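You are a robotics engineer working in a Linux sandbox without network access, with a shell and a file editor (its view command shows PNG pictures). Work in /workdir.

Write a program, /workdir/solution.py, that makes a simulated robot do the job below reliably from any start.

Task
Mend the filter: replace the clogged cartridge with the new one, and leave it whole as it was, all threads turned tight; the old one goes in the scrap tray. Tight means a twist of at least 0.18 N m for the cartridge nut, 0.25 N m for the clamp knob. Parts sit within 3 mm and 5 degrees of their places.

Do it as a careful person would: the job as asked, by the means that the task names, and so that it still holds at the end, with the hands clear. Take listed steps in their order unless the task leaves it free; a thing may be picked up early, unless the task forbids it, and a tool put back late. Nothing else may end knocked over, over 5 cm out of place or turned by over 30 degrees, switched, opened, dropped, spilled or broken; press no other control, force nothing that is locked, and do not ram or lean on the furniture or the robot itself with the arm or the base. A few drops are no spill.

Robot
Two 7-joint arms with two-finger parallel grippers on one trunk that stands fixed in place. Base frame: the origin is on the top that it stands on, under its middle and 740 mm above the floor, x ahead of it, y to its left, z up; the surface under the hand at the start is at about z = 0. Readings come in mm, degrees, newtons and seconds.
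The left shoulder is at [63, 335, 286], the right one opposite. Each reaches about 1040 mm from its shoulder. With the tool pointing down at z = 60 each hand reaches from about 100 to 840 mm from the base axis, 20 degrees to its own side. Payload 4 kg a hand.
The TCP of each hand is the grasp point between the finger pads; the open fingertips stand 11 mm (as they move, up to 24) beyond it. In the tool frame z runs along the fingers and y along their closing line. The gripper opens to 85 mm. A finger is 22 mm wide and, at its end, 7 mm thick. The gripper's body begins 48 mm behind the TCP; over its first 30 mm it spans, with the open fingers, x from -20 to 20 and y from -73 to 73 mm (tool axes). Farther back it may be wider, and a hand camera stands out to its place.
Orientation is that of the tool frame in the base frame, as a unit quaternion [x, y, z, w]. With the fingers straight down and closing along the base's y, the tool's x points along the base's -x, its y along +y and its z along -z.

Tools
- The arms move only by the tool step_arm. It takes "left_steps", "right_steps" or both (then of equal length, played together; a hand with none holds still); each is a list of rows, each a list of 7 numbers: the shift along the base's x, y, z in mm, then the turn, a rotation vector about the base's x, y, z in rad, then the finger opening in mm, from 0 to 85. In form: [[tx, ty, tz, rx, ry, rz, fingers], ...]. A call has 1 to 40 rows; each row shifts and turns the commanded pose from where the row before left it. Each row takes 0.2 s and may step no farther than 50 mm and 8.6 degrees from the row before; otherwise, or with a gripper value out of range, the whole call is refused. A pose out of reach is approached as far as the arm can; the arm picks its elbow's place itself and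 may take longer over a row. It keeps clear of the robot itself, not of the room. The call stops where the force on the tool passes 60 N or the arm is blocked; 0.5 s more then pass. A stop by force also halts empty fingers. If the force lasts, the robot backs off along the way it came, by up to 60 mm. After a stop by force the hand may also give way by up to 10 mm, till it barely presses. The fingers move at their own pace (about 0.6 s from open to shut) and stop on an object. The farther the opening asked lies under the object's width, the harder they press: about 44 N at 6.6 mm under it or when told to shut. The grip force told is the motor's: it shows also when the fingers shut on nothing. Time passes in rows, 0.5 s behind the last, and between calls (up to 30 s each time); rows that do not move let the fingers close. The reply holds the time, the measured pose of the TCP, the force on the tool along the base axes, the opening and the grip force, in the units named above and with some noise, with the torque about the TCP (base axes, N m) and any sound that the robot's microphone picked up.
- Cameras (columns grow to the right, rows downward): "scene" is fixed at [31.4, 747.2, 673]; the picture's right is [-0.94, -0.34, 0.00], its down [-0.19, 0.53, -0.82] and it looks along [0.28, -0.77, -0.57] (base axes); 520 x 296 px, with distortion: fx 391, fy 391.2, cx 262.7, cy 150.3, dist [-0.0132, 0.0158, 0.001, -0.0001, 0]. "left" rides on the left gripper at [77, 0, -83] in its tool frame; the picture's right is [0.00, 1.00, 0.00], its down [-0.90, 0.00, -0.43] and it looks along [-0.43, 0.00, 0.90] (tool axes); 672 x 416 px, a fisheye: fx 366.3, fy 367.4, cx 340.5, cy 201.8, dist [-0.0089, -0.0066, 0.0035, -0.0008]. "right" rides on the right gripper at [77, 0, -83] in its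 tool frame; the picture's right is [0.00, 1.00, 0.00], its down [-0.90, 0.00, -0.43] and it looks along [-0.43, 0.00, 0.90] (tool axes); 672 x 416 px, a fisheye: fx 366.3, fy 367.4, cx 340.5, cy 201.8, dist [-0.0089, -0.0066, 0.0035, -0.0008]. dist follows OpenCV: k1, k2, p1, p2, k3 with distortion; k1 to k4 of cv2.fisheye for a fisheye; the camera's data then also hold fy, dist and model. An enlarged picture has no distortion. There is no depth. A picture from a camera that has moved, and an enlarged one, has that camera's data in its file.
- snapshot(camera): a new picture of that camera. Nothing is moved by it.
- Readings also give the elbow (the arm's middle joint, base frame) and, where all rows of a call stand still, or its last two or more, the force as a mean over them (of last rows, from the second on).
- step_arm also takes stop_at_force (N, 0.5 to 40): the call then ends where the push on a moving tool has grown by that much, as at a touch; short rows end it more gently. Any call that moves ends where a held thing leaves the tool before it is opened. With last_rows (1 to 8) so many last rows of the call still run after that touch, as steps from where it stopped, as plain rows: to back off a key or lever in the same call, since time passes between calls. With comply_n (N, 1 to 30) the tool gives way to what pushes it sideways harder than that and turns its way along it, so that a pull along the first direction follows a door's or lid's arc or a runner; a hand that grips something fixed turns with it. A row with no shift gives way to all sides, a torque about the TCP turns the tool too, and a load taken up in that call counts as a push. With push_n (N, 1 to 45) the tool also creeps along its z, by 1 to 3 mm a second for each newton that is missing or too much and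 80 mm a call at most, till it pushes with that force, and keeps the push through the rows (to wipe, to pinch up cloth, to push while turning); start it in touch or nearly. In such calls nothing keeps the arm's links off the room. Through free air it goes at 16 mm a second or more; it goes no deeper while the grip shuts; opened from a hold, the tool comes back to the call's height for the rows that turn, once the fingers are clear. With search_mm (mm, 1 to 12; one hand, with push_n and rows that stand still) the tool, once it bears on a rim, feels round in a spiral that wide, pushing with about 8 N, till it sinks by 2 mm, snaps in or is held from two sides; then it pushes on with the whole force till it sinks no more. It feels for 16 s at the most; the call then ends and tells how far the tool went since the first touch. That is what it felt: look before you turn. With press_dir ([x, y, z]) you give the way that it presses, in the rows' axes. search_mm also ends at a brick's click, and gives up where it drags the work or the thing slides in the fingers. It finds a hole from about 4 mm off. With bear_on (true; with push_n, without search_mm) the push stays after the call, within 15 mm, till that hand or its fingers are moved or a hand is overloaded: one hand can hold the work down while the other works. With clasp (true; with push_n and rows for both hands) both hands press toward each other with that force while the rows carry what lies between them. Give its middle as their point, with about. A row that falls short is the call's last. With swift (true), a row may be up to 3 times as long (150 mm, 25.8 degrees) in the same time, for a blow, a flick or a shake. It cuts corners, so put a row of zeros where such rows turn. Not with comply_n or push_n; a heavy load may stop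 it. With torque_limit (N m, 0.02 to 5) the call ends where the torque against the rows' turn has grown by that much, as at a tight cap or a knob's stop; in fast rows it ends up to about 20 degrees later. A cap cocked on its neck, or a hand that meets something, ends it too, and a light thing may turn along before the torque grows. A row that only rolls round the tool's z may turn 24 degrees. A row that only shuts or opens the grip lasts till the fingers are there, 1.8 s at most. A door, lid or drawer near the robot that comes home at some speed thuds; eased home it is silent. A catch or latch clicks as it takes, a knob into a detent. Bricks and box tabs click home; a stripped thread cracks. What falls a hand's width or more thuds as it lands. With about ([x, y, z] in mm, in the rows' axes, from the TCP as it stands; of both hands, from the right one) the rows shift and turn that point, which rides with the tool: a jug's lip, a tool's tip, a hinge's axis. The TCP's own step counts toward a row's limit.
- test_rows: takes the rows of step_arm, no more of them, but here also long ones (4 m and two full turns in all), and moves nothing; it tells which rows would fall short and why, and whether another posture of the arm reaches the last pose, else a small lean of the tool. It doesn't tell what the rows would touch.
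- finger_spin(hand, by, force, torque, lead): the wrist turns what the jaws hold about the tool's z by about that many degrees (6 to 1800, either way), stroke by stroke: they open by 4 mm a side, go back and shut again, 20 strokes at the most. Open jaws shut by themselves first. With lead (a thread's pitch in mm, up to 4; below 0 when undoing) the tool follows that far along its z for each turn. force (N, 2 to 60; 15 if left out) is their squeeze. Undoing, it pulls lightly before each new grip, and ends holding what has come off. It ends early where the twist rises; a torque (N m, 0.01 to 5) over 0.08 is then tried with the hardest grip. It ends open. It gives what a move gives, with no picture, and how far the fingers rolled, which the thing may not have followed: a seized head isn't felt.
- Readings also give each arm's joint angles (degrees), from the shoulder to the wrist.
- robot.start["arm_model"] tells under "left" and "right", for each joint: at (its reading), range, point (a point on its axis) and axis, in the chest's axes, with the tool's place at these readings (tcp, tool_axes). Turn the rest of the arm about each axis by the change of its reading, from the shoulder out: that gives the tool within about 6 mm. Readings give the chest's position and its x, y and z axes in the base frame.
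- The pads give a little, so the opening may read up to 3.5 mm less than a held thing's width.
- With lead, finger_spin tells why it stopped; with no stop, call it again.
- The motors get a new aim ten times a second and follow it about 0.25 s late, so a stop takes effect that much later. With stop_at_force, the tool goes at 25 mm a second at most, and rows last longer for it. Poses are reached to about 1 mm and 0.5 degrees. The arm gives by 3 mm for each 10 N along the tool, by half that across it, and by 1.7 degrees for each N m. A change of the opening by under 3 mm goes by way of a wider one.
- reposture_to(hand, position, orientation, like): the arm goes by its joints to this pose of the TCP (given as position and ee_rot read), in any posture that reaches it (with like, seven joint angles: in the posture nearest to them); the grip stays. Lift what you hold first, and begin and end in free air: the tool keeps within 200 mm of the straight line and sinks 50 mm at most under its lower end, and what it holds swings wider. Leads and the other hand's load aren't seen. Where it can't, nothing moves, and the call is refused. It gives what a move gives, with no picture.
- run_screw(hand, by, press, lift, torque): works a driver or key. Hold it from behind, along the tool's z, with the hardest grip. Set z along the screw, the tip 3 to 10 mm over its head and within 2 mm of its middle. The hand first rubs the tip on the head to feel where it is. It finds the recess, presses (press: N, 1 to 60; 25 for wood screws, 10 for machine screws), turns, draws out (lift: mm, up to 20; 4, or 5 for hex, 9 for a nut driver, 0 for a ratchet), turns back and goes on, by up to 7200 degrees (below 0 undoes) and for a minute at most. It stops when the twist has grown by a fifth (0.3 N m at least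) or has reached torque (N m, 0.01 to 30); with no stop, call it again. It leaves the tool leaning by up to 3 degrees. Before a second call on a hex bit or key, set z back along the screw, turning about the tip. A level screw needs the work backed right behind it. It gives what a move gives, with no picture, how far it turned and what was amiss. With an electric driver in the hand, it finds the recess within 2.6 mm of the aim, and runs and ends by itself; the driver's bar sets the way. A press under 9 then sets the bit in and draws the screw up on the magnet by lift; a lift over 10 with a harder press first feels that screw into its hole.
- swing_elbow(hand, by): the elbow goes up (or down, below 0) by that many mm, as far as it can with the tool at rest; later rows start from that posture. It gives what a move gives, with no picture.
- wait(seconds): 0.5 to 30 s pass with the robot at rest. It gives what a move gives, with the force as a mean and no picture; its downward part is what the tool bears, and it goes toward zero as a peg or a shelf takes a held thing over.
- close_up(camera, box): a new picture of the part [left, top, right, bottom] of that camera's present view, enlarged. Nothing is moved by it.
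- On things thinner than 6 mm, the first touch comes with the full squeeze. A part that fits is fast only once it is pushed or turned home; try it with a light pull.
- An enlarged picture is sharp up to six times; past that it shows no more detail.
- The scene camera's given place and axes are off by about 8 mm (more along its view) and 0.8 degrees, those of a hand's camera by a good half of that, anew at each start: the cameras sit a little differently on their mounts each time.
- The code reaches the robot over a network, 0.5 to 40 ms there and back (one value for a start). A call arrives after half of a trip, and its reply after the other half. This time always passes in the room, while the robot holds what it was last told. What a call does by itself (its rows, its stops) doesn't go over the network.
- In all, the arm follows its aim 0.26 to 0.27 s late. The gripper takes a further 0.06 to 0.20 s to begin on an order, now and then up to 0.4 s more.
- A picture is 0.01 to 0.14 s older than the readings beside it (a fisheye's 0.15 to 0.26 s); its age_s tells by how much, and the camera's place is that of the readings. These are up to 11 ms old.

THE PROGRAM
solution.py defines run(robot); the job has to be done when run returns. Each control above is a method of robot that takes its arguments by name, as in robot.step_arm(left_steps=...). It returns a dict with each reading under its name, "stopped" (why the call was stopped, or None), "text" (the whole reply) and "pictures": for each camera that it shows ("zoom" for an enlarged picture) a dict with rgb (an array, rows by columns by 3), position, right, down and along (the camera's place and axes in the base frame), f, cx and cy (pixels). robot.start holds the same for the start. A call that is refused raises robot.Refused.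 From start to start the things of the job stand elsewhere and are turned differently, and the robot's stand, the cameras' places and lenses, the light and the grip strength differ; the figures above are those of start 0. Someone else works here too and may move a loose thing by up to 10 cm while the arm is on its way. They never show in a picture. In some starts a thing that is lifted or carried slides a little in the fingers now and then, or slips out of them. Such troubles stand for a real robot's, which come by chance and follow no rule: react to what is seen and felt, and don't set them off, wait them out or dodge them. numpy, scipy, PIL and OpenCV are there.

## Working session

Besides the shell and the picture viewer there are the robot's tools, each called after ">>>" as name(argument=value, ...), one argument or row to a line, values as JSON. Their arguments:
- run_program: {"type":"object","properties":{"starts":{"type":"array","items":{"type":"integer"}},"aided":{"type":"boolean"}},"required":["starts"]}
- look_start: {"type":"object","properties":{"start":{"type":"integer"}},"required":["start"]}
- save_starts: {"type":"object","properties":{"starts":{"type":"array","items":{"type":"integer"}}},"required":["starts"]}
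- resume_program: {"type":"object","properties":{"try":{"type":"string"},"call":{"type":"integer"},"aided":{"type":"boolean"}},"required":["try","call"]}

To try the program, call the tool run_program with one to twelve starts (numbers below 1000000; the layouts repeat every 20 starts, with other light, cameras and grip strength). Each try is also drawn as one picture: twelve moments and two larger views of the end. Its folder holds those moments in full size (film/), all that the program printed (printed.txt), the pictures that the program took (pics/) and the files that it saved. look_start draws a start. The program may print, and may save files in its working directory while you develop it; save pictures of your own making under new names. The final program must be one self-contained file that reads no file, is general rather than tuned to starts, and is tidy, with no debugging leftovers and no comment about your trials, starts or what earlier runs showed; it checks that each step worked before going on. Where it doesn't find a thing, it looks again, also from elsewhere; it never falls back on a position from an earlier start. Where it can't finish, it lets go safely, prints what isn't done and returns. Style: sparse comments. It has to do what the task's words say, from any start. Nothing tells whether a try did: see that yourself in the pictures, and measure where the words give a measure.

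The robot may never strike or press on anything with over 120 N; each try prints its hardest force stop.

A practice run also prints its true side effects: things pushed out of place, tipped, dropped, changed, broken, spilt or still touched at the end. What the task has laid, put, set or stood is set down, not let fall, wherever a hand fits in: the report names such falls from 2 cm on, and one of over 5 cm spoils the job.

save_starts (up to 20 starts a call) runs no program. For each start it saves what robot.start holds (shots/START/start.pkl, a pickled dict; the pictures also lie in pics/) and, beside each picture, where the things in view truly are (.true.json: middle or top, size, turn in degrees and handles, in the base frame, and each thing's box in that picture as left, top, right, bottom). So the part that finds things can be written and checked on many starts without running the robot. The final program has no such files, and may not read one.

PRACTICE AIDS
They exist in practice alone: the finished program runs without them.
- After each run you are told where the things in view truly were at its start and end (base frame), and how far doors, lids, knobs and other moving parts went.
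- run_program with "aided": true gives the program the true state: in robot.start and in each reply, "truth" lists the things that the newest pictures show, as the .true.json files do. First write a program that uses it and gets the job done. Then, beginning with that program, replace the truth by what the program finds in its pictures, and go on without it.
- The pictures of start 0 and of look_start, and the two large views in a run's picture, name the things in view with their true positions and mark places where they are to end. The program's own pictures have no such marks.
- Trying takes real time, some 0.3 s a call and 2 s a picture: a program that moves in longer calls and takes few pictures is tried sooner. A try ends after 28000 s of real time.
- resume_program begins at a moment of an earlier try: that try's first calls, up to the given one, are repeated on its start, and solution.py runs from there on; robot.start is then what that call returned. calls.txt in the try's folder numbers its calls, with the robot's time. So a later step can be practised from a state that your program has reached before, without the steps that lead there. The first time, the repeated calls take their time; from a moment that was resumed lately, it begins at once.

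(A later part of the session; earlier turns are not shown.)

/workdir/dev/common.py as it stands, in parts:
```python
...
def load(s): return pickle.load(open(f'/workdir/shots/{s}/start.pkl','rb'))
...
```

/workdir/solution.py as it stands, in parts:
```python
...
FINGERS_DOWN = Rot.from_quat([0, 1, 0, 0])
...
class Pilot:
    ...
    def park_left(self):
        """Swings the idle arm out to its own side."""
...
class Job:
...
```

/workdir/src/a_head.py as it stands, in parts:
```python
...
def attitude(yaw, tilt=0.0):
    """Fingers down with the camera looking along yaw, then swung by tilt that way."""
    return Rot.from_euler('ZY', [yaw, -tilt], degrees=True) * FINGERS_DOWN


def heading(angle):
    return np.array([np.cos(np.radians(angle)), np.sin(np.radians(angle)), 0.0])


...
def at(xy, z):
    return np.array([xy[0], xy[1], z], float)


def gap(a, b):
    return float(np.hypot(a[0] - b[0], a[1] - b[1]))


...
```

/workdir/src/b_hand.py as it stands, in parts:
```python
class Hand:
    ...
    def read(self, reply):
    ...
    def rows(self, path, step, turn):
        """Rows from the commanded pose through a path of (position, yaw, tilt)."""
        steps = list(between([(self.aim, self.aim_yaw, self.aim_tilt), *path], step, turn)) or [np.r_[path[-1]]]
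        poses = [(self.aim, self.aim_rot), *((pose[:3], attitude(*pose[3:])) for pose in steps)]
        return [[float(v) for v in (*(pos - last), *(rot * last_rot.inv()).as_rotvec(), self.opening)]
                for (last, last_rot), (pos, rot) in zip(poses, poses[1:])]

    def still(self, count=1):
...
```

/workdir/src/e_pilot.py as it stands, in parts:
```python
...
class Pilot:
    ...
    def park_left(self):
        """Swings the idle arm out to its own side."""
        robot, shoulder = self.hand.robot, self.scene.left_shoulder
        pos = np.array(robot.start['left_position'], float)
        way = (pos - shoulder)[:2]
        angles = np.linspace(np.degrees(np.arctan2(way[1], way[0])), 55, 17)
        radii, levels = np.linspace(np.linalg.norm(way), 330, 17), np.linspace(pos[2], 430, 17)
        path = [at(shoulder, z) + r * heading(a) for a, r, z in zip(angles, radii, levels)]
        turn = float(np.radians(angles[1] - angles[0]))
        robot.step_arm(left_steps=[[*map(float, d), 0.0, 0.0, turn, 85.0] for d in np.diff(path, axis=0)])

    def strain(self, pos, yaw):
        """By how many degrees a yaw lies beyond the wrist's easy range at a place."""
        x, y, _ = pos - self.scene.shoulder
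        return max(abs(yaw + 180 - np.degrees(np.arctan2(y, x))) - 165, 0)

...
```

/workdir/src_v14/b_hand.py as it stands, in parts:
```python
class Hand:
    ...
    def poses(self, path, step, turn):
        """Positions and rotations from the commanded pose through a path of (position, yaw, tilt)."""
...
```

```bash
cd /workdir && python - <<'EOF'
def sub(p,*pairs):
    s=open(p).read()
    for a,b in pairs:
        assert s.count(a)==1,(p,a,s.count(a))
        s=s.replace(a,b)
    open(p,'w').write(s)
s=open('src/e_pilot.py').read()
old=s[s.index("        pos = np.array(robot.start['left_position'], float)"):s.index("    def strain")]
new="""        x, y, z = robot.start['left_position'] - at(shoulder, 0)
        sweep = np.linspace([np.degrees(np.arctan2(y, x)), np.hypot(x, y), z], [55, 330, 430], 41)
        path = [at(shoulder, level) + radius * heading(angle) for angle, radius, level in sweep]
        turn = sweep[-1, 0] - sweep[0, 0]
        rows = [[*map(float, (*shift, 0, 0, np.radians(turn) / 40)), 85.0] for shift in np.diff(path, axis=0)]
        if gap(robot.step_arm(left_steps=rows)['left_position'], path[-1]) > 60:
            robot.reposture_to(hand='left', position=path[-1].tolist(), orientation=attitude(turn).as_quat().tolist())

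"""
sub('src/e_pilot.py',(old,new))
sub('src/b_hand.py',
("""        return [[float(v) for v in (*(pos - last), *(rot * last_rot.inv()).as_rotvec(), self.opening)]
                for (last, last_rot), (pos, rot) in zip(poses, poses[1:])]
""","""        rows = []
        for (last, last_rot), (pos, rot) in zip(poses, poses[1:]):
            spin = rot * last_rot.inv()
            count = 1 + int(np.degrees(spin.magnitude()) / (turn + 0.4))
            rows += [[*(np.r_[pos - last, spin.as_rotvec()] / count).tolist(), float(self.opening)]] * count
        return rows
"""))
EOF
sed -n '/def park_left/,/def strain/p' src/e_pilot.py; grep -l CRASH runs/01[6-8]*/printed.txt runs/02*/printed.txt
```

```text
    def park_left(self):
        """Swings the idle arm out to its own side."""
        robot, shoulder = self.hand.robot, self.scene.left_shoulder
        x, y, z = robot.start['left_position'] - at(shoulder, 0)
        sweep = np.linspace([np.degrees(np.arctan2(y, x)), np.hypot(x, y), z], [55, 330, 430], 41)
        path = [at(shoulder, level) + radius * heading(angle) for angle, radius, level in sweep]
        turn = sweep[-1, 0] - sweep[0, 0]
        rows = [[*map(float, (*shift, 0, 0, np.radians(turn) / 40)), 85.0] for shift in np.diff(path, axis=0)]
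        if gap(robot.step_arm(left_steps=rows)['left_position'], path[-1]) > 60:
            robot.reposture_to(hand='left', position=path[-1].tolist(), orientation=attitude(turn).as_quat().tolist())

    def strain(self, pos, yaw):
```

>>> save_starts(
  starts=[5012,5032,5052,5072,5092,5112,5004,5024,5044,5015,5035,5008,5028,5002,5022,5005,5025,5013,5033,5009],
)

```text
shots/5012: start.pkl, pics/000_scene.true.json, pics/000_right.true.json, pics/000_left.true.json
shots/5032: start.pkl, pics/000_scene.true.json, pics/000_right.true.json, pics/000_left.true.json
shots/5052: start.pkl, pics/000_scene.true.json, pics/000_right.true.json, pics/000_left.true.json
shots/5072: start.pkl, pics/000_scene.true.json, pics/000_right.true.json, pics/000_left.true.json
shots/5092: start.pkl, pics/000_scene.true.json, pics/000_right.true.json, pics/000_left.true.json
shots/5112: start.pkl, pics/000_scene.true.json, pics/000_right.true.json, pics/000_left.true.json
shots/5004: start.pkl, pics/000_scene.true.json, pics/000_right.true.json, pics/000_left.true.json
shots/5024: start.pkl, pics/000_scene.true.json, pics/000_right.true.json, pics/000_left.true.json
shots/5044: start.pkl, pics/000_scene.true.json, pics/000_right.true.json, pics/000_left.true.json
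shots/5015: start.pkl, pics/000_scene.true.json, pics/000_right.true.json, pics/000_left.true.json
shots/5035: start.pkl, pics/000_scene.true.json, pics/000_right.true.json, pics/000_left.true.json
shots/5008: start.pkl, pics/000_scene.true.json, pics/000_right.true.json, pics/000_left.true.json
shots/5028: start.pkl, pics/000_scene.true.json, pics/000_right.true.json, pics/000_left.true.json
shots/5002: start.pkl, pics/000_scene.true.json, pics/000_right.true.json, pics/000_left.true.json
shots/5022: start.pkl, pics/000_scene.true.json, pics/000_right.true.json, pics/000_left.true.json
shots/5005: start.pkl, pics/000_scene.true.json, pics/000_right.true.json, pics/000_left.true.json
shots/5025: start.pkl, pics/000_scene.true.json, pics/000_right.true.json, pics/000_left.true.json
shots/5013: start.pkl, pics/000_scene.true.json, pics/000_right.true.json, pics/000_left.true.json
shots/5033: start.pkl, pics/000_scene.true.json, pics/000_right.true.json, pics/000_left.true.json
shots/5009: start.pkl, pics/000_scene.true.json, pics/000_right.true.json, pics/000_left.true.json
```

>>> save_starts(
  starts=[6000,6001,6002,6003,6004,6005,6006,6007,6008,6009,6010,6011,6012,6013,6014,6015,6016,6017,6018,6019],
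)

```text
shots/6000: start.pkl, pics/000_scene.true.json, pics/000_right.true.json, pics/000_left.true.json
shots/6001: start.pkl, pics/000_scene.true.json, pics/000_right.true.json, pics/000_left.true.json
shots/6002: start.pkl, pics/000_scene.true.json, pics/000_right.true.json, pics/000_left.true.json
shots/6003: start.pkl, pics/000_scene.true.json, pics/000_right.true.json, pics/000_left.true.json
shots/6004: start.pkl, pics/000_scene.true.json, pics/000_right.true.json, pics/000_left.true.json
shots/6005: start.pkl, pics/000_scene.true.json, pics/000_right.true.json, pics/000_left.true.json
shots/6006: start.pkl, pics/000_scene.true.json, pics/000_right.true.json, pics/000_left.true.json
shots/6007: start.pkl, pics/000_scene.true.json, pics/000_right.true.json, pics/000_left.true.json
shots/6008: start.pkl, pics/000_scene.true.json, pics/000_right.true.json, pics/000_left.true.json
shots/6009: start.pkl, pics/000_scene.true.json, pics/000_right.true.json, pics/000_left.true.json
shots/6010: start.pkl, pics/000_scene.true.json, pics/000_right.true.json, pics/000_left.true.json
shots/6011: start.pkl, pics/000_scene.true.json, pics/000_right.true.json, pics/000_left.true.json
shots/6012: start.pkl, pics/000_scene.true.json, pics/000_right.true.json, pics/000_left.true.json
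shots/6013: start.pkl, pics/000_scene.true.json, pics/000_right.true.json, pics/000_left.true.json
shots/6014: start.pkl, pics/000_scene.true.json, pics/000_right.true.json, pics/000_left.true.json
shots/6015: start.pkl, pics/000_scene.true.json, pics/000_right.true.json, pics/000_left.true.json
shots/6016: start.pkl, pics/000_scene.true.json, pics/000_right.true.json, pics/000_left.true.json
shots/6017: start.pkl, pics/000_scene.true.json, pics/000_right.true.json, pics/000_left.true.json
shots/6018: start.pkl, pics/000_scene.true.json, pics/000_right.true.json, pics/000_left.true.json
shots/6019: start.pkl, pics/000_scene.true.json, pics/000_right.true.json, pics/000_left.true.json
```

```bash
cd /workdir && cat src/[a-f]_*.py > solution.py && python - <<'EOF'
import pickle,glob,numpy as np, solution as S
from scipy.spatial.transform import Rotation as Rot
L=[];R=[];Q=[];worst=0; J=[]
for f in sorted(glob.glob('shots/*/start.pkl')):
    s=pickle.load(open(f,'rb')); L.append(s['left_position']); R.append(s['right_position']); J.append(s['right_joint angles'])
    Q.append([np.degrees((Rot.from_quat(s[h+'_ee_rot'])*S.FINGERS_DOWN.inv()).magnitude()) for h in('left','right')])
    class Fake:
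        start=s
        def step_arm(self,left_steps):
            global worst
            a=np.array(left_steps); assert a.shape==(40,7) and all(type(v) is float for v in left_steps[0])
            worst=max(worst,np.linalg.norm(a[:,:3],axis=1).max()); assert np.abs(np.degrees(a[:,5])).max()<8.6
            return {'left_position':s['left_position']+a[:,:3].sum(0)}
    job=S.Job(Fake()); job.pilot.park_left()
print(len(L),'left',np.min(L,0),np.max(L,0),'right',np.min(R,0),np.max(R,0),'lean',np.max(Q,0),'longest row',worst); print(np.min(J,0),np.max(J,0))
h=job.hand; h.aim_rot=Rot.from_euler('x',20,degrees=True)*h.aim_rot
r=np.array(h.rows([(h.aim+[100,0,0],-30,10)],45,8)); print(np.round(np.degrees(np.linalg.norm(r[:,3:6],axis=1)),1), r[:,:3].sum(0))
rot=h.aim_rot
for row in r: rot=Rot.from_rotvec(row[3:6])*rot
print(np.degrees((rot*S.attitude(-30,10).inv()).magnitude()), h.rows([(h.aim,h.aim_yaw,h.aim_tilt)],45,8)[:1])
EOF
awk 'length>120' solution.py; cp solution.py dev/final_v2.py
```

```text
61 left [291.   23.7 333.7] [541.3 577.1 443.4] right [ 290.3 -422.9  313.4] [475.1  56.9 443.4] lean [0.1984782  0.11459152] longest row 21.64344728092207
[ -40.5  -32.9  -79.6   56.2  -20.5   78.1 -146.5] [125.4  30.4  75.1  98.6  29.9 102.9 147.2]
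[7.2 7.2 7.2 7.9 7.9 7.9] [100.   0.   0.]
2.0434493378058272e-14 [[0.0, 0.0, 0.0, -0.11635528346628865, 0.0, 0.0, 85.0]]
```

```bash
cd /workdir && python - <<'EOF'
import pickle,glob,numpy as np
for f in sorted(glob.glob('shots/*/start.pkl')):
    s=pickle.load(open(f,'rb')); j=s['right_joint angles']
    if j[-1]<120 or j[0]>70 or j[0]<5 or s['left_position'][1]<100 or s['right_position'][2]>430: print(f.split('/')[1],s['left_position'],s['right_position'],j)
print(s['arm_model']['right']['range'])
EOF
```

```text
12 [454.3, 70.8, 371.6] [350.5, -297.7, 409.8] [108.9, -29.2, 62.8, 92.0, 26.2, 101.0, 135.9]
1332 [541.3, 46.3, 337.3] [357.7, -288.8, 366.6] [114.1, -32.9, 65.4, 98.6, 29.7, 95.6, 130.5]
5004 [348.1, 142.5, 429.5] [429.9, -163.6, 352.3] [-8.9, 17.9, -45.9, 82.4, 12.8, 85.0, 143.3]
5012 [369.4, 71.0, 384.4] [463.0, -285.0, 363.5] [-40.5, 30.4, -79.6, 80.2, 29.9, 93.2, 144.4]
5024 [339.4, 162.3, 430.8] [419.7, -187.9, 354.5] [-21.6, 18.3, -59.3, 85.0, 15.7, 85.5, 142.4]
5032 [458.1, 41.2, 368.0] [475.1, -422.9, 370.0] [29.7, 22.6, 65.6, 78.4, -20.5, 91.8, -146.5]
5035 [323.0, 193.1, 436.2] [426.4, -171.9, 341.3] [-7.5, 16.2, -41.1, 85.4, 10.6, 82.4, 146.1]
5044 [421.9, 182.5, 364.5] [439.3, -135.6, 335.2] [-1.5, 20.6, -41.6, 81.4, 13.6, 83.1, 140.2]
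5052 [537.1, 82.3, 337.7] [386.2, -250.3, 372.8] [125.4, -30.4, 75.1, 92.9, 29.4, 94.9, 130.1]
5072 [363.8, 96.3, 377.8] [299.6, -227.8, 434.0] [70.4, -10.7, 37.2, 90.6, 6.5, 97.8, 147.2]
5092 [366.5, 84.2, 357.0] [314.5, -206.4, 396.3] [83.0, -8.9, 48.5, 95.4, 6.7, 90.5, 145.3]
5112 [369.3, 72.8, 385.2] [305.9, -218.6, 431.8] [82.8, -11.1, 46.3, 90.2, 8.1, 97.5, 144.1]
6004 [336.6, 167.7, 386.9] [426.8, -171.2, 362.5] [-14.1, 18.4, -52.6, 81.6, 14.6, 87.1, 142.2]
6010 [342.7, 306.6, 424.1] [376.0, -14.4, 443.4] [45.3, 19.4, 0.8, 57.6, -0.3, 102.9, 135.4]
6012 [375.6, 23.7, 443.4] [290.3, -239.5, 432.9] [84.1, -16.1, 43.8, 92.5, 11.2, 99.1, 140.4]
[[-175.0, 175.0], [-126.0, 126.0], [-175.0, 175.0], [2.0, 145.0], [-175.0, 175.0], [-117.0, 117.0], [-175.0, 175.0]]
```

>>> run_program(
  starts=[1332,5032,5012,5052,6012,5024],
)

```text
start 1332: the program ran to its end; ended at 831 s after 589 calls; force stops 0; side effects: none; picture: runs/031_start1332/film.png
truly, at the start (base frame, mm): new cartridge middle [352.0, -135.0, 28.0], turned 134.0 degrees; filter cover middle [285.0, 50.0, 85.0], turned -90.0 degrees; cartridge nut middle [285.0, 50.0, 98.0], turned -90.0 degrees; clamp knob middle [285.0, 50.0, 147.0], turned -90.0 degrees; clogged cartridge middle [285.0, 50.0, 62.0], turned -90.0 degrees; scrap top [345.0, -273.0, 4.0], turned -91.0 degrees; leaflet middle [576.0, 14.0, 133.0], turned -80.0 degrees; scrap tray middle [345.0, -273.0, 20.0], turned -91.0 degrees
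truly, at the end (base frame, mm): new cartridge middle [285.0, 51.0, 62.0], turned 134.0 degrees; filter cover middle [286.0, 51.0, 85.0], turned -90.0 degrees; cartridge nut middle [285.0, 50.0, 98.0], turned 60.0 degrees; clamp knob middle [285.0, 50.0, 147.0], turned 49.0 degrees; clogged cartridge middle [340.0, -278.0, 32.0], turned -90.0 degrees; scrap top [345.0, -273.0, 4.0], turned -91.0 degrees; scrap tray middle [345.0, -273.0, 20.0], turned -91.0 degrees; leaflet middle [576.0, 14.0, 133.0], turned -80.0 degrees
The filter is mended.

start 5032: the program ran to its end; ended at 842 s after 592 calls; force stops 0; side effects: none; picture: runs/031_start5032/film.png
truly, at the start (base frame, mm): new cartridge middle [352.0, -135.0, 28.0], turned 134.0 degrees; filter cover middle [285.0, 50.0, 85.0], turned -90.0 degrees; cartridge nut middle [285.0, 50.0, 98.0], turned -90.0 degrees; clamp knob middle [285.0, 50.0, 147.0], turned -90.0 degrees; clogged cartridge middle [285.0, 50.0, 62.0], turned -90.0 degrees; scrap top [345.0, -273.0, 4.0], turned -91.0 degrees; leaflet middle [576.0, 14.0, 133.0], turned -80.0 degrees; scrap tray middle [345.0, -273.0, 20.0], turned -91.0 degrees
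truly, at the end (base frame, mm): new cartridge middle [286.0, 50.0, 62.0], turned 134.0 degrees; filter cover middle [286.0, 50.0, 85.0], turned -94.0 degrees; cartridge nut middle [285.0, 50.0, 98.0], turned 64.0 degrees; clamp knob middle [285.0, 50.0, 147.0], turned -25.0 degrees; clogged cartridge middle [348.0, -276.0, 32.0], turned 165.0 degrees; scrap top [345.0, -273.0, 4.0], turned -91.0 degrees; scrap tray middle [345.0, -273.0, 20.0], turned -91.0 degrees; leaflet middle [576.0, 14.0, 133.0], turned -80.0 degrees
The filter is mended.

start 5012: the program ran to its end; ended at 906 s after 657 calls; force stops 0; side effects: none; picture: runs/031_start5012/film.png
truly, at the start (base frame, mm): new cartridge middle [352.0, -135.0, 28.0], turned 134.0 degrees; filter cover middle [285.0, 50.0, 85.0], turned -90.0 degrees; cartridge nut middle [285.0, 50.0, 98.0], turned -90.0 degrees; clamp knob middle [285.0, 50.0, 147.0], turned -90.0 degrees; clogged cartridge middle [285.0, 50.0, 62.0], turned -90.0 degrees; scrap top [345.0, -273.0, 4.0], turned -91.0 degrees; leaflet middle [576.0, 14.0, 133.0], turned -80.0 degrees; scrap tray middle [345.0, -273.0, 20.0], turned -91.0 degrees
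truly, at the end (base frame, mm): new cartridge middle [285.0, 51.0, 62.0], turned 134.0 degrees; filter cover middle [285.0, 50.0, 85.0], turned -90.0 degrees; cartridge nut middle [285.0, 50.0, 98.0], turned 154.0 degrees; clamp knob middle [285.0, 50.0, 147.0], turned 41.0 degrees; clogged cartridge middle [341.0, -270.0, 32.0], turned -165.0 degrees; scrap top [345.0, -273.0, 4.0], turned -91.0 degrees; scrap tray middle [345.0, -273.0, 20.0], turned -91.0 degrees; leaflet middle [576.0, 14.0, 133.0], turned -80.0 degrees
cover: it slipped out of the fingers
The filter is mended.

start 5052: the program ran to its end; ended at 873 s after 632 calls; force stops 0; side effects: none; picture: runs/031_start5052/film.png
truly, at the start (base frame, mm): new cartridge middle [352.0, -135.0, 28.0], turned 134.0 degrees; filter cover middle [285.0, 50.0, 85.0], turned -90.0 degrees; cartridge nut middle [285.0, 50.0, 98.0], turned -90.0 degrees; clamp knob middle [285.0, 50.0, 147.0], turned -90.0 degrees; clogged cartridge middle [285.0, 50.0, 62.0], turned -90.0 degrees; scrap top [345.0, -273.0, 4.0], turned -91.0 degrees; leaflet middle [576.0, 14.0, 133.0], turned -80.0 degrees; scrap tray middle [345.0, -273.0, 20.0], turned -91.0 degrees
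truly, at the end (base frame, mm): new cartridge middle [285.0, 49.0, 62.0], turned 134.0 degrees; filter cover middle [285.0, 50.0, 85.0], turned -90.0 degrees; cartridge nut middle [285.0, 50.0, 98.0], turned 138.0 degrees; clamp knob middle [285.0, 50.0, 147.0], turned -31.0 degrees; clogged cartridge middle [345.0, -272.0, 32.0], turned -74.0 degrees; scrap top [345.0, -273.0, 4.0], turned -91.0 degrees; scrap tray middle [345.0, -273.0, 20.0], turned -91.0 degrees; leaflet middle [576.0, 14.0, 133.0], turned -80.0 degrees
clogged cartridge: it slipped out of the fingers
The filter is mended.

start 6012: the program ran to its end; ended at 803 s after 567 calls; force stops 0; side effects: none; picture: runs/031_start6012/film.png
truly, at the start (base frame, mm): new cartridge middle [352.0, -135.0, 28.0], turned 134.0 degrees; filter cover middle [285.0, 50.0, 85.0], turned -90.0 degrees; cartridge nut middle [285.0, 50.0, 98.0], turned -90.0 degrees; clamp knob middle [285.0, 50.0, 147.0], turned -90.0 degrees; clogged cartridge middle [285.0, 50.0, 62.0], turned -90.0 degrees; scrap top [345.0, -273.0, 4.0], turned -91.0 degrees; leaflet middle [576.0, 14.0, 133.0], turned -80.0 degrees; scrap tray middle [345.0, -273.0, 20.0], turned -91.0 degrees
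truly, at the end (base frame, mm): new cartridge middle [286.0, 49.0, 62.0], turned 134.0 degrees; filter cover middle [286.0, 51.0, 85.0], turned -98.0 degrees; cartridge nut middle [285.0, 50.0, 98.0], turned 63.0 degrees; clamp knob middle [285.0, 50.0, 147.0], turned 45.0 degrees; clogged cartridge middle [342.0, -273.0, 32.0], turned -90.0 degrees; scrap top [345.0, -273.0, 4.0], turned -91.0 degrees; scrap tray middle [345.0, -273.0, 20.0], turned -91.0 degrees; leaflet middle [576.0, 14.0, 133.0], turned -80.0 degrees
The filter is mended.

start 5024: the program ran to its end; ended at 913 s after 657 calls; force stops 0; side effects: none; picture: runs/031_start5024/film.png
truly, at the start (base frame, mm): new cartridge middle [176.0, 29.0, 28.0], turned 160.0 degrees; filter cover middle [285.0, 100.0, 85.0], turned -90.0 degrees; cartridge nut middle [285.0, 100.0, 98.0], turned -90.0 degrees; clamp knob middle [285.0, 100.0, 147.0], turned -90.0 degrees; clogged cartridge middle [285.0, 100.0, 62.0], turned -90.0 degrees; scrap top [373.0, -162.0, 4.0], turned -70.0 degrees; scrap tray middle [373.0, -162.0, 20.0], turned -70.0 degrees
truly, at the end (base frame, mm): new cartridge middle [284.0, 101.0, 62.0], turned 156.0 degrees; filter cover middle [286.0, 100.0, 85.0], turned -95.0 degrees; cartridge nut middle [285.0, 100.0, 98.0], turned -175.0 degrees; clamp knob middle [285.0, 100.0, 147.0], turned 12.0 degrees; clogged cartridge middle [376.0, -164.0, 32.0], turned -90.0 degrees; scrap top [373.0, -162.0, 4.0], turned -70.0 degrees; scrap tray middle [373.0, -162.0, 20.0], turned -70.0 degrees
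new cartridge: it slipped out of the fingers
The filter is mended.
```

>>> run_program(
  starts=[31000,42021,53042,64063,75084,86105,97126,108147,119168,130189,141210,152231],
)

```text
start 31000: the program ran to its end; ended at 863 s after 590 calls; force stops 0; side effects: none; picture: runs/032_start31000/film.png
truly, at the start (base frame, mm): new cartridge middle [217.0, 23.0, 28.0], turned 171.0 degrees; filter cover middle [285.0, 200.0, 85.0], turned -90.0 degrees; cartridge nut middle [285.0, 200.0, 98.0], turned -90.0 degrees; clamp knob middle [285.0, 200.0, 147.0], turned -90.0 degrees; clogged cartridge middle [285.0, 200.0, 62.0], turned -90.0 degrees; scrap top [328.0, -177.0, 4.0], turned -64.0 degrees; leaflet middle [583.0, 206.0, 133.0], turned -83.0 degrees; scrap tray middle [328.0, -177.0, 20.0], turned -64.0 degrees
truly, at the end (base frame, mm): new cartridge middle [285.0, 199.0, 62.0], turned 171.0 degrees; filter cover middle [284.0, 200.0, 85.0], turned -90.0 degrees; cartridge nut middle [285.0, 200.0, 98.0], turned -54.0 degrees; clamp knob middle [285.0, 200.0, 147.0], turned -20.0 degrees; clogged cartridge middle [331.0, -180.0, 32.0], turned -90.0 degrees; scrap top [328.0, -177.0, 4.0], turned -64.0 degrees; scrap tray middle [328.0, -177.0, 20.0], turned -64.0 degrees
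The filter is mended.

start 42021: the program ran to its end; ended at 907 s after 642 calls; force stops 0; side effects: none; picture: runs/032_start42021/film.png
truly, at the start (base frame, mm): new cartridge middle [334.0, 97.0, 28.0], turned 59.0 degrees; filter cover middle [285.0, 200.0, 85.0], turned -90.0 degrees; cartridge nut middle [285.0, 200.0, 98.0], turned -90.0 degrees; clamp knob middle [285.0, 200.0, 147.0], turned -90.0 degrees; clogged cartridge middle [285.0, 200.0, 62.0], turned -90.0 degrees; scrap top [228.0, -160.0, 4.0], turned -66.0 degrees; leaflet middle [633.0, 74.0, 133.0], turned -82.0 degrees; scrap tray middle [228.0, -160.0, 20.0], turned -66.0 degrees
truly, at the end (base frame, mm): new cartridge middle [285.0, 201.0, 62.0], turned 56.0 degrees; filter cover middle [286.0, 200.0, 85.0], turned -135.0 degrees; cartridge nut middle [285.0, 200.0, 98.0], turned 126.0 degrees; clamp knob middle [285.0, 200.0, 147.0], turned 14.0 degrees; clogged cartridge middle [243.0, -147.0, 32.0], turned -150.0 degrees; scrap top [228.0, -160.0, 4.0], turned -66.0 degrees; scrap tray middle [228.0, -160.0, 20.0], turned -66.0 degrees
new cartridge: it is no longer where it was
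The filter is mended.

start 53042: the program ran to its end; ended at 969 s after 678 calls; force stops 0; side effects: none; picture: runs/032_start53042/film.png
truly, at the start (base frame, mm): new cartridge middle [30.0, 162.0, 28.0], turned 155.0 degrees; filter cover middle [235.0, 150.0, 85.0], turned -90.0 degrees; cartridge nut middle [235.0, 150.0, 98.0], turned -90.0 degrees; clamp knob middle [235.0, 150.0, 147.0], turned -90.0 degrees; clogged cartridge middle [235.0, 150.0, 62.0], turned -90.0 degrees; scrap top [361.0, -148.0, 4.0], turned -95.0 degrees; scrap tray middle [361.0, -148.0, 20.0], turned -95.0 degrees; leaflet middle [503.0, 176.0, 133.0], turned -100.0 degrees
truly, at the end (base frame, mm): new cartridge middle [234.0, 150.0, 62.0], turned 155.0 degrees; filter cover middle [235.0, 150.0, 85.0], turned -104.0 degrees; cartridge nut middle [235.0, 150.0, 98.0], turned -76.0 degrees; clamp knob middle [235.0, 150.0, 147.0], turned 43.0 degrees; clogged cartridge middle [352.0, -147.0, 32.0], turned 165.0 degrees; scrap top [361.0, -148.0, 4.0], turned -95.0 degrees; scrap tray middle [361.0, -148.0, 20.0], turned -95.0 degrees
cover: it is no longer where it was
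The filter is mended.

start 64063: the program ran to its end; ended at 1039 s after 718 calls; force stops 0; side effects: none; picture: runs/032_start64063/film.png
truly, at the start (base frame, mm): new cartridge middle [320.0, 45.0, 28.0], turned -79.0 degrees; filter cover middle [285.0, 200.0, 85.0], turned -90.0 degrees; cartridge nut middle [285.0, 200.0, 98.0], turned -90.0 degrees; clamp knob middle [285.0, 200.0, 147.0], turned -90.0 degrees; clogged cartridge middle [285.0, 200.0, 62.0], turned -90.0 degrees; scrap top [278.0, -139.0, 4.0], turned -88.0 degrees; leaflet middle [548.0, 61.0, 133.0], turned -81.0 degrees; scrap tray middle [278.0, -139.0, 20.0], turned -88.0 degrees
truly, at the end (base frame, mm): new cartridge middle [285.0, 200.0, 62.0], turned -45.0 degrees; filter cover middle [286.0, 201.0, 85.0], turned -105.0 degrees; cartridge nut middle [285.0, 200.0, 98.0], turned 126.0 degrees; clamp knob middle [285.0, 200.0, 147.0], turned 20.0 degrees; clogged cartridge middle [282.0, -133.0, 32.0], turned -150.0 degrees; scrap top [277.0, -137.0, 4.0], turned -88.0 degrees; scrap tray middle [277.0, -137.0, 20.0], turned -88.0 degrees; leaflet middle [548.0, 61.0, 133.0], turned -81.0 degrees
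new cartridge: it slipped out of the fingers
The filter is mended.

start 75084: the program ran to its end; ended at 838 s after 595 calls; force stops 0; side effects: none; picture: runs/032_start75084/film.png
truly, at the start (base frame, mm): new cartridge middle [176.0, 29.0, 28.0], turned 160.0 degrees; filter cover middle [285.0, 100.0, 85.0], turned -90.0 degrees; cartridge nut middle [285.0, 100.0, 98.0], turned -90.0 degrees; clamp knob middle [285.0, 100.0, 147.0], turned -90.0 degrees; clogged cartridge middle [285.0, 100.0, 62.0], turned -90.0 degrees; scrap top [373.0, -162.0, 4.0], turned -70.0 degrees; scrap tray middle [373.0, -162.0, 20.0], turned -70.0 degrees
truly, at the end (base frame, mm): new cartridge middle [285.0, 101.0, 62.0], turned 160.0 degrees; filter cover middle [284.0, 101.0, 85.0], turned -90.0 degrees; cartridge nut middle [285.0, 100.0, 98.0], turned 153.0 degrees; clamp knob middle [285.0, 100.0, 147.0], turned 3.0 degrees; clogged cartridge middle [372.0, -165.0, 32.0], turned -90.0 degrees; scrap top [373.0, -162.0, 4.0], turned -70.0 degrees; scrap tray middle [373.0, -162.0, 20.0], turned -70.0 degrees
The filter is mended.

start 86105: the program ran to its end; ended at 1020 s after 798 calls; force stops 0; side effects: none; picture: runs/032_start86105/film.png
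truly, at the start (base frame, mm): new cartridge middle [226.0, 83.0, 28.0], turned -81.0 degrees; filter cover middle [135.0, 200.0, 85.0], turned -90.0 degrees; cartridge nut middle [135.0, 200.0, 98.0], turned -90.0 degrees; clamp knob middle [135.0, 200.0, 147.0], turned -90.0 degrees; clogged cartridge middle [135.0, 200.0, 62.0], turned -90.0 degrees; scrap top [104.0, -152.0, 4.0], turned -105.0 degrees; leaflet middle [462.0, 90.0, 133.0], turned -97.0 degrees
truly, at the end (base frame, mm): new cartridge middle [136.0, 199.0, 62.0], turned -81.0 degrees; filter cover middle [135.0, 200.0, 85.0], turned -90.0 degrees; cartridge nut middle [135.0, 200.0, 98.0], turned 115.0 degrees; clamp knob middle [135.0, 200.0, 147.0], turned -17.0 degrees; clogged cartridge middle [105.0, -139.0, 32.0], turned -60.0 degrees; scrap top [104.0, -152.0, 4.0], turned -105.0 degrees; leaflet middle [462.0, 90.0, 133.0], turned -97.0 degrees; scrap tray middle [104.0, -152.0, 20.0], turned -105.0 degrees
The filter is mended.

start 97126: the program ran to its end; ended at 986 s after 670 calls; force stops 0; side effects: none; picture: runs/032_start97126/film.png
truly, at the start (base frame, mm): new cartridge middle [357.0, 65.0, 28.0], turned 178.0 degrees; filter cover middle [285.0, 200.0, 85.0], turned -90.0 degrees; cartridge nut middle [285.0, 200.0, 98.0], turned -90.0 degrees; clamp knob middle [285.0, 200.0, 147.0], turned -90.0 degrees; clogged cartridge middle [285.0, 200.0, 62.0], turned -90.0 degrees; scrap top [178.0, -110.0, 4.0], turned -107.0 degrees; leaflet middle [563.0, 243.0, 133.0], turned -100.0 degrees
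truly, at the end (base frame, mm): new cartridge middle [285.0, 200.0, 62.0], turned 178.0 degrees; filter cover middle [286.0, 201.0, 85.0], turned -109.0 degrees; cartridge nut middle [285.0, 200.0, 98.0], turned -55.0 degrees; clamp knob middle [285.0, 200.0, 147.0], turned 98.0 degrees; clogged cartridge middle [175.0, -105.0, 32.0], turned -75.0 degrees; scrap top [178.0, -109.0, 4.0], turned -107.0 degrees; scrap tray middle [178.0, -109.0, 20.0], turned -107.0 degrees
cartridge nut: it is no longer where it was
The filter is mended.

start 108147: the program ran to its end; ended at 1006 s after 717 calls; force stops 0; side effects: none; picture: runs/032_start108147/film.png
truly, at the start (base frame, mm): new cartridge middle [280.0, 67.0, 28.0], turned 162.0 degrees; filter cover middle [285.0, 250.0, 85.0], turned -90.0 degrees; cartridge nut middle [285.0, 250.0, 98.0], turned -90.0 degrees; clamp knob middle [285.0, 250.0, 147.0], turned -90.0 degrees; clogged cartridge middle [285.0, 250.0, 62.0], turned -90.0 degrees; scrap top [363.0, -80.0, 4.0], turned -64.0 degrees; leaflet middle [594.0, 339.0, 133.0], turned -104.0 degrees; scrap tray middle [363.0, -80.0, 20.0], turned -64.0 degrees
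truly, at the end (base frame, mm): new cartridge middle [286.0, 250.0, 62.0], turned 162.0 degrees; filter cover middle [285.0, 251.0, 85.0], turned -92.0 degrees; cartridge nut middle [285.0, 250.0, 98.0], turned 5.0 degrees; clamp knob middle [285.0, 250.0, 147.0], turned -74.0 degrees; clogged cartridge middle [360.0, -89.0, 32.0], turned -90.0 degrees; scrap top [363.0, -80.0, 4.0], turned -64.0 degrees; scrap tray middle [363.0, -80.0, 20.0], turned -64.0 degrees
cover: it slipped out of the fingers
clamp knob: it is no longer where it was
The filter is mended.

start 119168: the program ran to its end; ended at 844 s after 584 calls; force stops 0; side effects: none; picture: runs/032_start119168/film.png
truly, at the start (base frame, mm): new cartridge middle [111.0, 44.0, 28.0], turned -10.0 degrees; filter cover middle [235.0, 150.0, 85.0], turned -90.0 degrees; cartridge nut middle [235.0, 150.0, 98.0], turned -90.0 degrees; clamp knob middle [235.0, 150.0, 147.0], turned -90.0 degrees; clogged cartridge middle [235.0, 150.0, 62.0], turned -90.0 degrees; scrap top [172.0, -142.0, 4.0], turned 168.0 degrees; leaflet middle [478.0, 171.0, 133.0], turned -72.0 degrees; scrap tray middle [172.0, -142.0, 20.0], turned 168.0 degrees
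truly, at the end (base frame, mm): new cartridge middle [236.0, 150.0, 62.0], turned -10.0 degrees; filter cover middle [236.0, 150.0, 85.0], turned -120.0 degrees; cartridge nut middle [235.0, 150.0, 98.0], turned -32.0 degrees; clamp knob middle [235.0, 150.0, 147.0], turned 38.0 degrees; clogged cartridge middle [182.0, -118.0, 32.0], turned -90.0 degrees; scrap top [172.0, -142.0, 4.0], turned 168.0 degrees; scrap tray middle [172.0, -142.0, 20.0], turned 168.0 degrees; leaflet middle [478.0, 171.0, 133.0], turned -72.0 degrees
The filter is mended.

start 130189: the program ran to its end; ended at 1116 s after 839 calls; force stops 0; side effects: none; picture: runs/032_start130189/film.png
truly, at the start (base frame, mm): new cartridge middle [231.0, 91.0, 28.0], turned 87.0 degrees; filter cover middle [185.0, 250.0, 85.0], turned -90.0 degrees; cartridge nut middle [185.0, 250.0, 98.0], turned -90.0 degrees; clamp knob middle [185.0, 250.0, 147.0], turned -90.0 degrees; clogged cartridge middle [185.0, 250.0, 62.0], turned -90.0 degrees; scrap top [153.0, -37.0, 4.0], turned -97.0 degrees; leaflet middle [463.0, 262.0, 133.0], turned -86.0 degrees
truly, at the end (base frame, mm): new cartridge middle [184.0, 250.0, 62.0], turned 87.0 degrees; filter cover middle [185.0, 249.0, 85.0], turned -90.0 degrees; cartridge nut middle [185.0, 250.0, 98.0], turned 59.0 degrees; clamp knob middle [185.0, 250.0, 147.0], turned -116.0 degrees; clogged cartridge middle [150.0, -38.0, 32.0], turned -140.0 degrees; scrap top [153.0, -37.0, 4.0], turned -97.0 degrees; scrap tray middle [153.0, -37.0, 20.0], turned -97.0 degrees
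cartridge nut: it is no longer where it was
The filter is mended.

start 141210: the program ran to its end; ended at 909 s after 629 calls; force stops 0; side effects: none; picture: runs/032_start141210/film.png
truly, at the start (base frame, mm): new cartridge middle [144.0, 96.0, 28.0], turned 146.0 degrees; filter cover middle [285.0, 200.0, 85.0], turned -90.0 degrees; cartridge nut middle [285.0, 200.0, 98.0], turned -90.0 degrees; clamp knob middle [285.0, 200.0, 147.0], turned -90.0 degrees; clogged cartridge middle [285.0, 200.0, 62.0], turned -90.0 degrees; scrap top [205.0, -160.0, 4.0], turned -60.0 degrees; leaflet middle [537.0, 145.0, 133.0], turned -99.0 degrees
truly, at the end (base frame, mm): new cartridge middle [285.0, 200.0, 62.0], turned 146.0 degrees; filter cover middle [285.0, 199.0, 85.0], turned -135.0 degrees; cartridge nut middle [285.0, 200.0, 98.0], turned 74.0 degrees; clamp knob middle [285.0, 200.0, 147.0], turned 41.0 degrees; clogged cartridge middle [212.0, -151.0, 32.0], turned -105.0 degrees; scrap top [205.0, -160.0, 4.0], turned -60.0 degrees; scrap tray middle [205.0, -160.0, 20.0], turned -60.0 degrees
The filter is mended.

start 152231: the program ran to its end; ended at 940 s after 664 calls; force stops 0; side effects: none; picture: runs/032_start152231/film.png
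truly, at the start (base frame, mm): new cartridge middle [69.0, 167.0, 28.0], turned 173.0 degrees; filter cover middle [285.0, 200.0, 85.0], turned -90.0 degrees; cartridge nut middle [285.0, 200.0, 98.0], turned -90.0 degrees; clamp knob middle [285.0, 200.0, 147.0], turned -90.0 degrees; clogged cartridge middle [285.0, 200.0, 62.0], turned -90.0 degrees; scrap top [279.0, -161.0, 4.0], turned -105.0 degrees; scrap tray middle [279.0, -161.0, 20.0], turned -105.0 degrees; leaflet middle [633.0, 209.0, 133.0], turned -82.0 degrees
truly, at the end (base frame, mm): new cartridge middle [285.0, 201.0, 62.0], turned -178.0 degrees; filter cover middle [285.0, 201.0, 85.0], turned -90.0 degrees; cartridge nut middle [285.0, 200.0, 98.0], turned 165.0 degrees; clamp knob middle [285.0, 200.0, 147.0], turned 8.0 degrees; clogged cartridge middle [275.0, -164.0, 32.0], turned -105.0 degrees; scrap top [279.0, -161.0, 4.0], turned -105.0 degrees; scrap tray middle [279.0, -161.0, 20.0], turned -105.0 degrees
new cartridge: it slipped out of the fingers
The filter is mended.
```

```bash
cd /workdir && cmp solution.py dev/final_v2.py && cmp solution.py runs/032_start31000/solution.py && echo same && python -c "import solution" && grep -cE 'truth|pickle|open\(' solution.py; ls runs | tail -3
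```

```text
same
0
032_start75084
032_start86105
032_start97126
```

>>> run_program(
  starts=[163252,174273,185294,196315,207336,218357,229378,240399],
)

```text
start 163252: the program ran to its end; ended at 907 s after 621 calls; force stops 0; side effects: none; picture: runs/033_start163252/film.png
truly, at the start (base frame, mm): new cartridge middle [352.0, -135.0, 28.0], turned 134.0 degrees; filter cover middle [285.0, 50.0, 85.0], turned -90.0 degrees; cartridge nut middle [285.0, 50.0, 98.0], turned -90.0 degrees; clamp knob middle [285.0, 50.0, 147.0], turned -90.0 degrees; clogged cartridge middle [285.0, 50.0, 62.0], turned -90.0 degrees; scrap top [345.0, -273.0, 4.0], turned -91.0 degrees; leaflet middle [576.0, 14.0, 133.0], turned -80.0 degrees; scrap tray middle [345.0, -273.0, 20.0], turned -91.0 degrees
truly, at the end (base frame, mm): new cartridge middle [284.0, 51.0, 62.0], turned 138.0 degrees; filter cover middle [286.0, 50.0, 85.0], turned -90.0 degrees; cartridge nut middle [285.0, 50.0, 98.0], turned -97.0 degrees; clamp knob middle [285.0, 50.0, 147.0], turned 36.0 degrees; clogged cartridge middle [346.0, -279.0, 32.0], turned -90.0 degrees; scrap top [345.0, -273.0, 4.0], turned -91.0 degrees; scrap tray middle [345.0, -273.0, 20.0], turned -91.0 degrees; leaflet middle [576.0, 14.0, 133.0], turned -80.0 degrees
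The filter is mended.

start 174273: the program ran to its end; ended at 1000 s after 682 calls; force stops 0; side effects: none; picture: runs/033_start174273/film.png
truly, at the start (base frame, mm): new cartridge middle [155.0, 120.0, 28.0], turned -174.0 degrees; filter cover middle [235.0, 250.0, 85.0], turned -90.0 degrees; cartridge nut middle [235.0, 250.0, 98.0], turned -90.0 degrees; clamp knob middle [235.0, 250.0, 147.0], turned -90.0 degrees; clogged cartridge middle [235.0, 250.0, 62.0], turned -90.0 degrees; scrap top [257.0, -122.0, 4.0], turned -55.0 degrees; leaflet middle [599.0, 253.0, 133.0], turned -94.0 degrees
truly, at the end (base frame, mm): new cartridge middle [235.0, 251.0, 62.0], turned -174.0 degrees; filter cover middle [236.0, 250.0, 85.0], turned -105.0 degrees; cartridge nut middle [235.0, 250.0, 98.0], turned 66.0 degrees; clamp knob middle [235.0, 250.0, 147.0], turned -53.0 degrees; clogged cartridge middle [253.0, -122.0, 32.0], turned -90.0 degrees; scrap top [257.0, -122.0, 4.0], turned -55.0 degrees; scrap tray middle [257.0, -122.0, 20.0], turned -55.0 degrees
clamp knob: its thread has not caught
The filter is mended.

start 185294: the program ran to its end; ended at 1075 s after 752 calls; force stops 0; side effects: none; picture: runs/033_start185294/film.png
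truly, at the start (base frame, mm): new cartridge middle [93.0, 152.0, 28.0], turned 104.0 degrees; filter cover middle [285.0, 200.0, 85.0], turned -90.0 degrees; cartridge nut middle [285.0, 200.0, 98.0], turned -90.0 degrees; clamp knob middle [285.0, 200.0, 147.0], turned -90.0 degrees; clogged cartridge middle [285.0, 200.0, 62.0], turned -90.0 degrees; scrap top [213.0, -146.0, 4.0], turned -126.0 degrees; scrap tray middle [213.0, -146.0, 20.0], turned -126.0 degrees; leaflet middle [585.0, 293.0, 133.0], turned -101.0 degrees
truly, at the end (base frame, mm): new cartridge middle [286.0, 200.0, 62.0], turned 105.0 degrees; filter cover middle [286.0, 200.0, 85.0], turned -86.0 degrees; cartridge nut middle [285.0, 200.0, 98.0], turned 150.0 degrees; clamp knob middle [285.0, 200.0, 147.0], turned -51.0 degrees; clogged cartridge middle [224.0, -132.0, 32.0], turned -75.0 degrees; scrap top [213.0, -146.0, 4.0], turned -126.0 degrees; scrap tray middle [213.0, -146.0, 20.0], turned -126.0 degrees
cover: it slipped out of the fingers
new cartridge: it slipped out of the fingers
clamp knob: its thread has not caught
The filter is mended.

start 196315: the program ran to its end; ended at 844 s after 593 calls; force stops 0; side effects: none; picture: runs/033_start196315/film.png
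truly, at the start (base frame, mm): new cartridge middle [333.0, -15.0, 28.0], turned 72.0 degrees; filter cover middle [285.0, 150.0, 85.0], turned -90.0 degrees; cartridge nut middle [285.0, 150.0, 98.0], turned -90.0 degrees; clamp knob middle [285.0, 150.0, 147.0], turned -90.0 degrees; clogged cartridge middle [285.0, 150.0, 62.0], turned -90.0 degrees; scrap top [232.0, -167.0, 4.0], turned -123.0 degrees; scrap tray middle [232.0, -167.0, 20.0], turned -123.0 degrees; leaflet middle [610.0, 119.0, 133.0], turned -92.0 degrees
truly, at the end (base frame, mm): new cartridge middle [284.0, 150.0, 62.0], turned 71.0 degrees; filter cover middle [285.0, 149.0, 85.0], turned -90.0 degrees; cartridge nut middle [285.0, 150.0, 98.0], turned -134.0 degrees; clamp knob middle [285.0, 150.0, 147.0], turned 18.0 degrees; clogged cartridge middle [250.0, -156.0, 32.0], turned -90.0 degrees; scrap top [232.0, -167.0, 4.0], turned -123.0 degrees; scrap tray middle [232.0, -167.0, 20.0], turned -123.0 degrees
The filter is mended.

start 207336: the program ran to its end; ended at 940 s after 708 calls; force stops 0; side effects: none; picture: runs/033_start207336/film.png
truly, at the start (base frame, mm): new cartridge middle [96.0, 60.0, 28.0], turned -16.0 degrees; filter cover middle [185.0, 200.0, 85.0], turned -90.0 degrees; cartridge nut middle [185.0, 200.0, 98.0], turned -90.0 degrees; clamp knob middle [185.0, 200.0, 147.0], turned -90.0 degrees; clogged cartridge middle [185.0, 200.0, 62.0], turned -90.0 degrees; scrap top [235.0, -167.0, 4.0], turned -87.0 degrees; leaflet middle [548.0, 123.0, 133.0], turned -85.0 degrees
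truly, at the end (base frame, mm): new cartridge middle [185.0, 201.0, 62.0], turned -16.0 degrees; filter cover middle [185.0, 200.0, 85.0], turned -97.0 degrees; cartridge nut middle [185.0, 200.0, 98.0], turned 106.0 degrees; clamp knob middle [185.0, 200.0, 147.0], turned 51.0 degrees; clogged cartridge middle [242.0, -153.0, 32.0], turned -62.0 degrees; scrap top [235.0, -167.0, 4.0], turned -87.0 degrees; scrap tray middle [235.0, -167.0, 20.0], turned -87.0 degrees; leaflet middle [548.0, 123.0, 133.0], turned -85.0 degrees
The filter is mended.

start 218357: the program ran to its end; ended at 982 s after 694 calls; force stops 0; side effects: none; picture: runs/033_start218357/film.png
truly, at the start (base frame, mm): new cartridge middle [380.0, 36.0, 28.0], turned 79.0 degrees; filter cover middle [285.0, 200.0, 85.0], turned -90.0 degrees; cartridge nut middle [285.0, 200.0, 98.0], turned -90.0 degrees; clamp knob middle [285.0, 200.0, 147.0], turned -90.0 degrees; clogged cartridge middle [285.0, 200.0, 62.0], turned -90.0 degrees; scrap top [206.0, -146.0, 4.0], turned -103.0 degrees; scrap tray middle [206.0, -146.0, 20.0], turned -103.0 degrees; leaflet middle [609.0, 208.0, 133.0], turned -91.0 degrees
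truly, at the end (base frame, mm): new cartridge middle [286.0, 200.0, 62.0], turned 79.0 degrees; filter cover middle [286.0, 199.0, 85.0], turned -90.0 degrees; cartridge nut middle [285.0, 200.0, 98.0], turned 36.0 degrees; clamp knob middle [285.0, 200.0, 147.0], turned 3.0 degrees; clogged cartridge middle [219.0, -138.0, 32.0], turned -105.0 degrees; scrap top [206.0, -146.0, 4.0], turned -103.0 degrees; scrap tray middle [206.0, -146.0, 20.0], turned -103.0 degrees
cartridge nut: it slipped out of the fingers
new cartridge: it is no longer where it was
The filter is mended.

start 229378: the program ran to its end; ended at 878 s after 605 calls; force stops 0; side effects: none; picture: runs/033_start229378/film.png
truly, at the start (base frame, mm): new cartridge middle [271.0, 35.0, 28.0], turned -57.0 degrees; filter cover middle [285.0, 200.0, 85.0], turned -90.0 degrees; cartridge nut middle [285.0, 200.0, 98.0], turned -90.0 degrees; clamp knob middle [285.0, 200.0, 147.0], turned -90.0 degrees; clogged cartridge middle [285.0, 200.0, 62.0], turned -90.0 degrees; scrap top [349.0, -158.0, 4.0], turned -93.0 degrees; scrap tray middle [349.0, -158.0, 20.0], turned -93.0 degrees; leaflet middle [587.0, 149.0, 133.0], turned -95.0 degrees
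truly, at the end (base frame, mm): new cartridge middle [284.0, 200.0, 62.0], turned -57.0 degrees; filter cover middle [286.0, 201.0, 85.0], turned -90.0 degrees; cartridge nut middle [285.0, 200.0, 98.0], turned 74.0 degrees; clamp knob middle [285.0, 200.0, 147.0], turned 4.0 degrees; clogged cartridge middle [348.0, -161.0, 32.0], turned -105.0 degrees; scrap top [349.0, -158.0, 4.0], turned -93.0 degrees; scrap tray middle [349.0, -158.0, 20.0], turned -93.0 degrees
The filter is mended.

start 240399: the program ran to its end; ended at 857 s after 596 calls; force stops 0; side effects: none; picture: runs/033_start240399/film.png
truly, at the start (base frame, mm): new cartridge middle [98.0, 67.0, 28.0], turned 24.0 degrees; filter cover middle [285.0, 200.0, 85.0], turned -90.0 degrees; cartridge nut middle [285.0, 200.0, 98.0], turned -90.0 degrees; clamp knob middle [285.0, 200.0, 147.0], turned -90.0 degrees; clogged cartridge middle [285.0, 200.0, 62.0], turned -90.0 degrees; scrap top [329.0, -58.0, 4.0], turned -61.0 degrees; scrap tray middle [329.0, -58.0, 20.0], turned -61.0 degrees; leaflet middle [593.0, 256.0, 133.0], turned -80.0 degrees
truly, at the end (base frame, mm): new cartridge middle [285.0, 201.0, 62.0], turned 30.0 degrees; filter cover middle [285.0, 199.0, 85.0], turned -90.0 degrees; cartridge nut middle [285.0, 200.0, 98.0], turned -42.0 degrees; clamp knob middle [285.0, 200.0, 147.0], turned 68.0 degrees; clogged cartridge middle [327.0, -58.0, 32.0], turned -90.0 degrees; scrap top [329.0, -58.0, 4.0], turned -61.0 degrees; scrap tray middle [329.0, -58.0, 20.0], turned -61.0 degrees
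The filter is mended.
```

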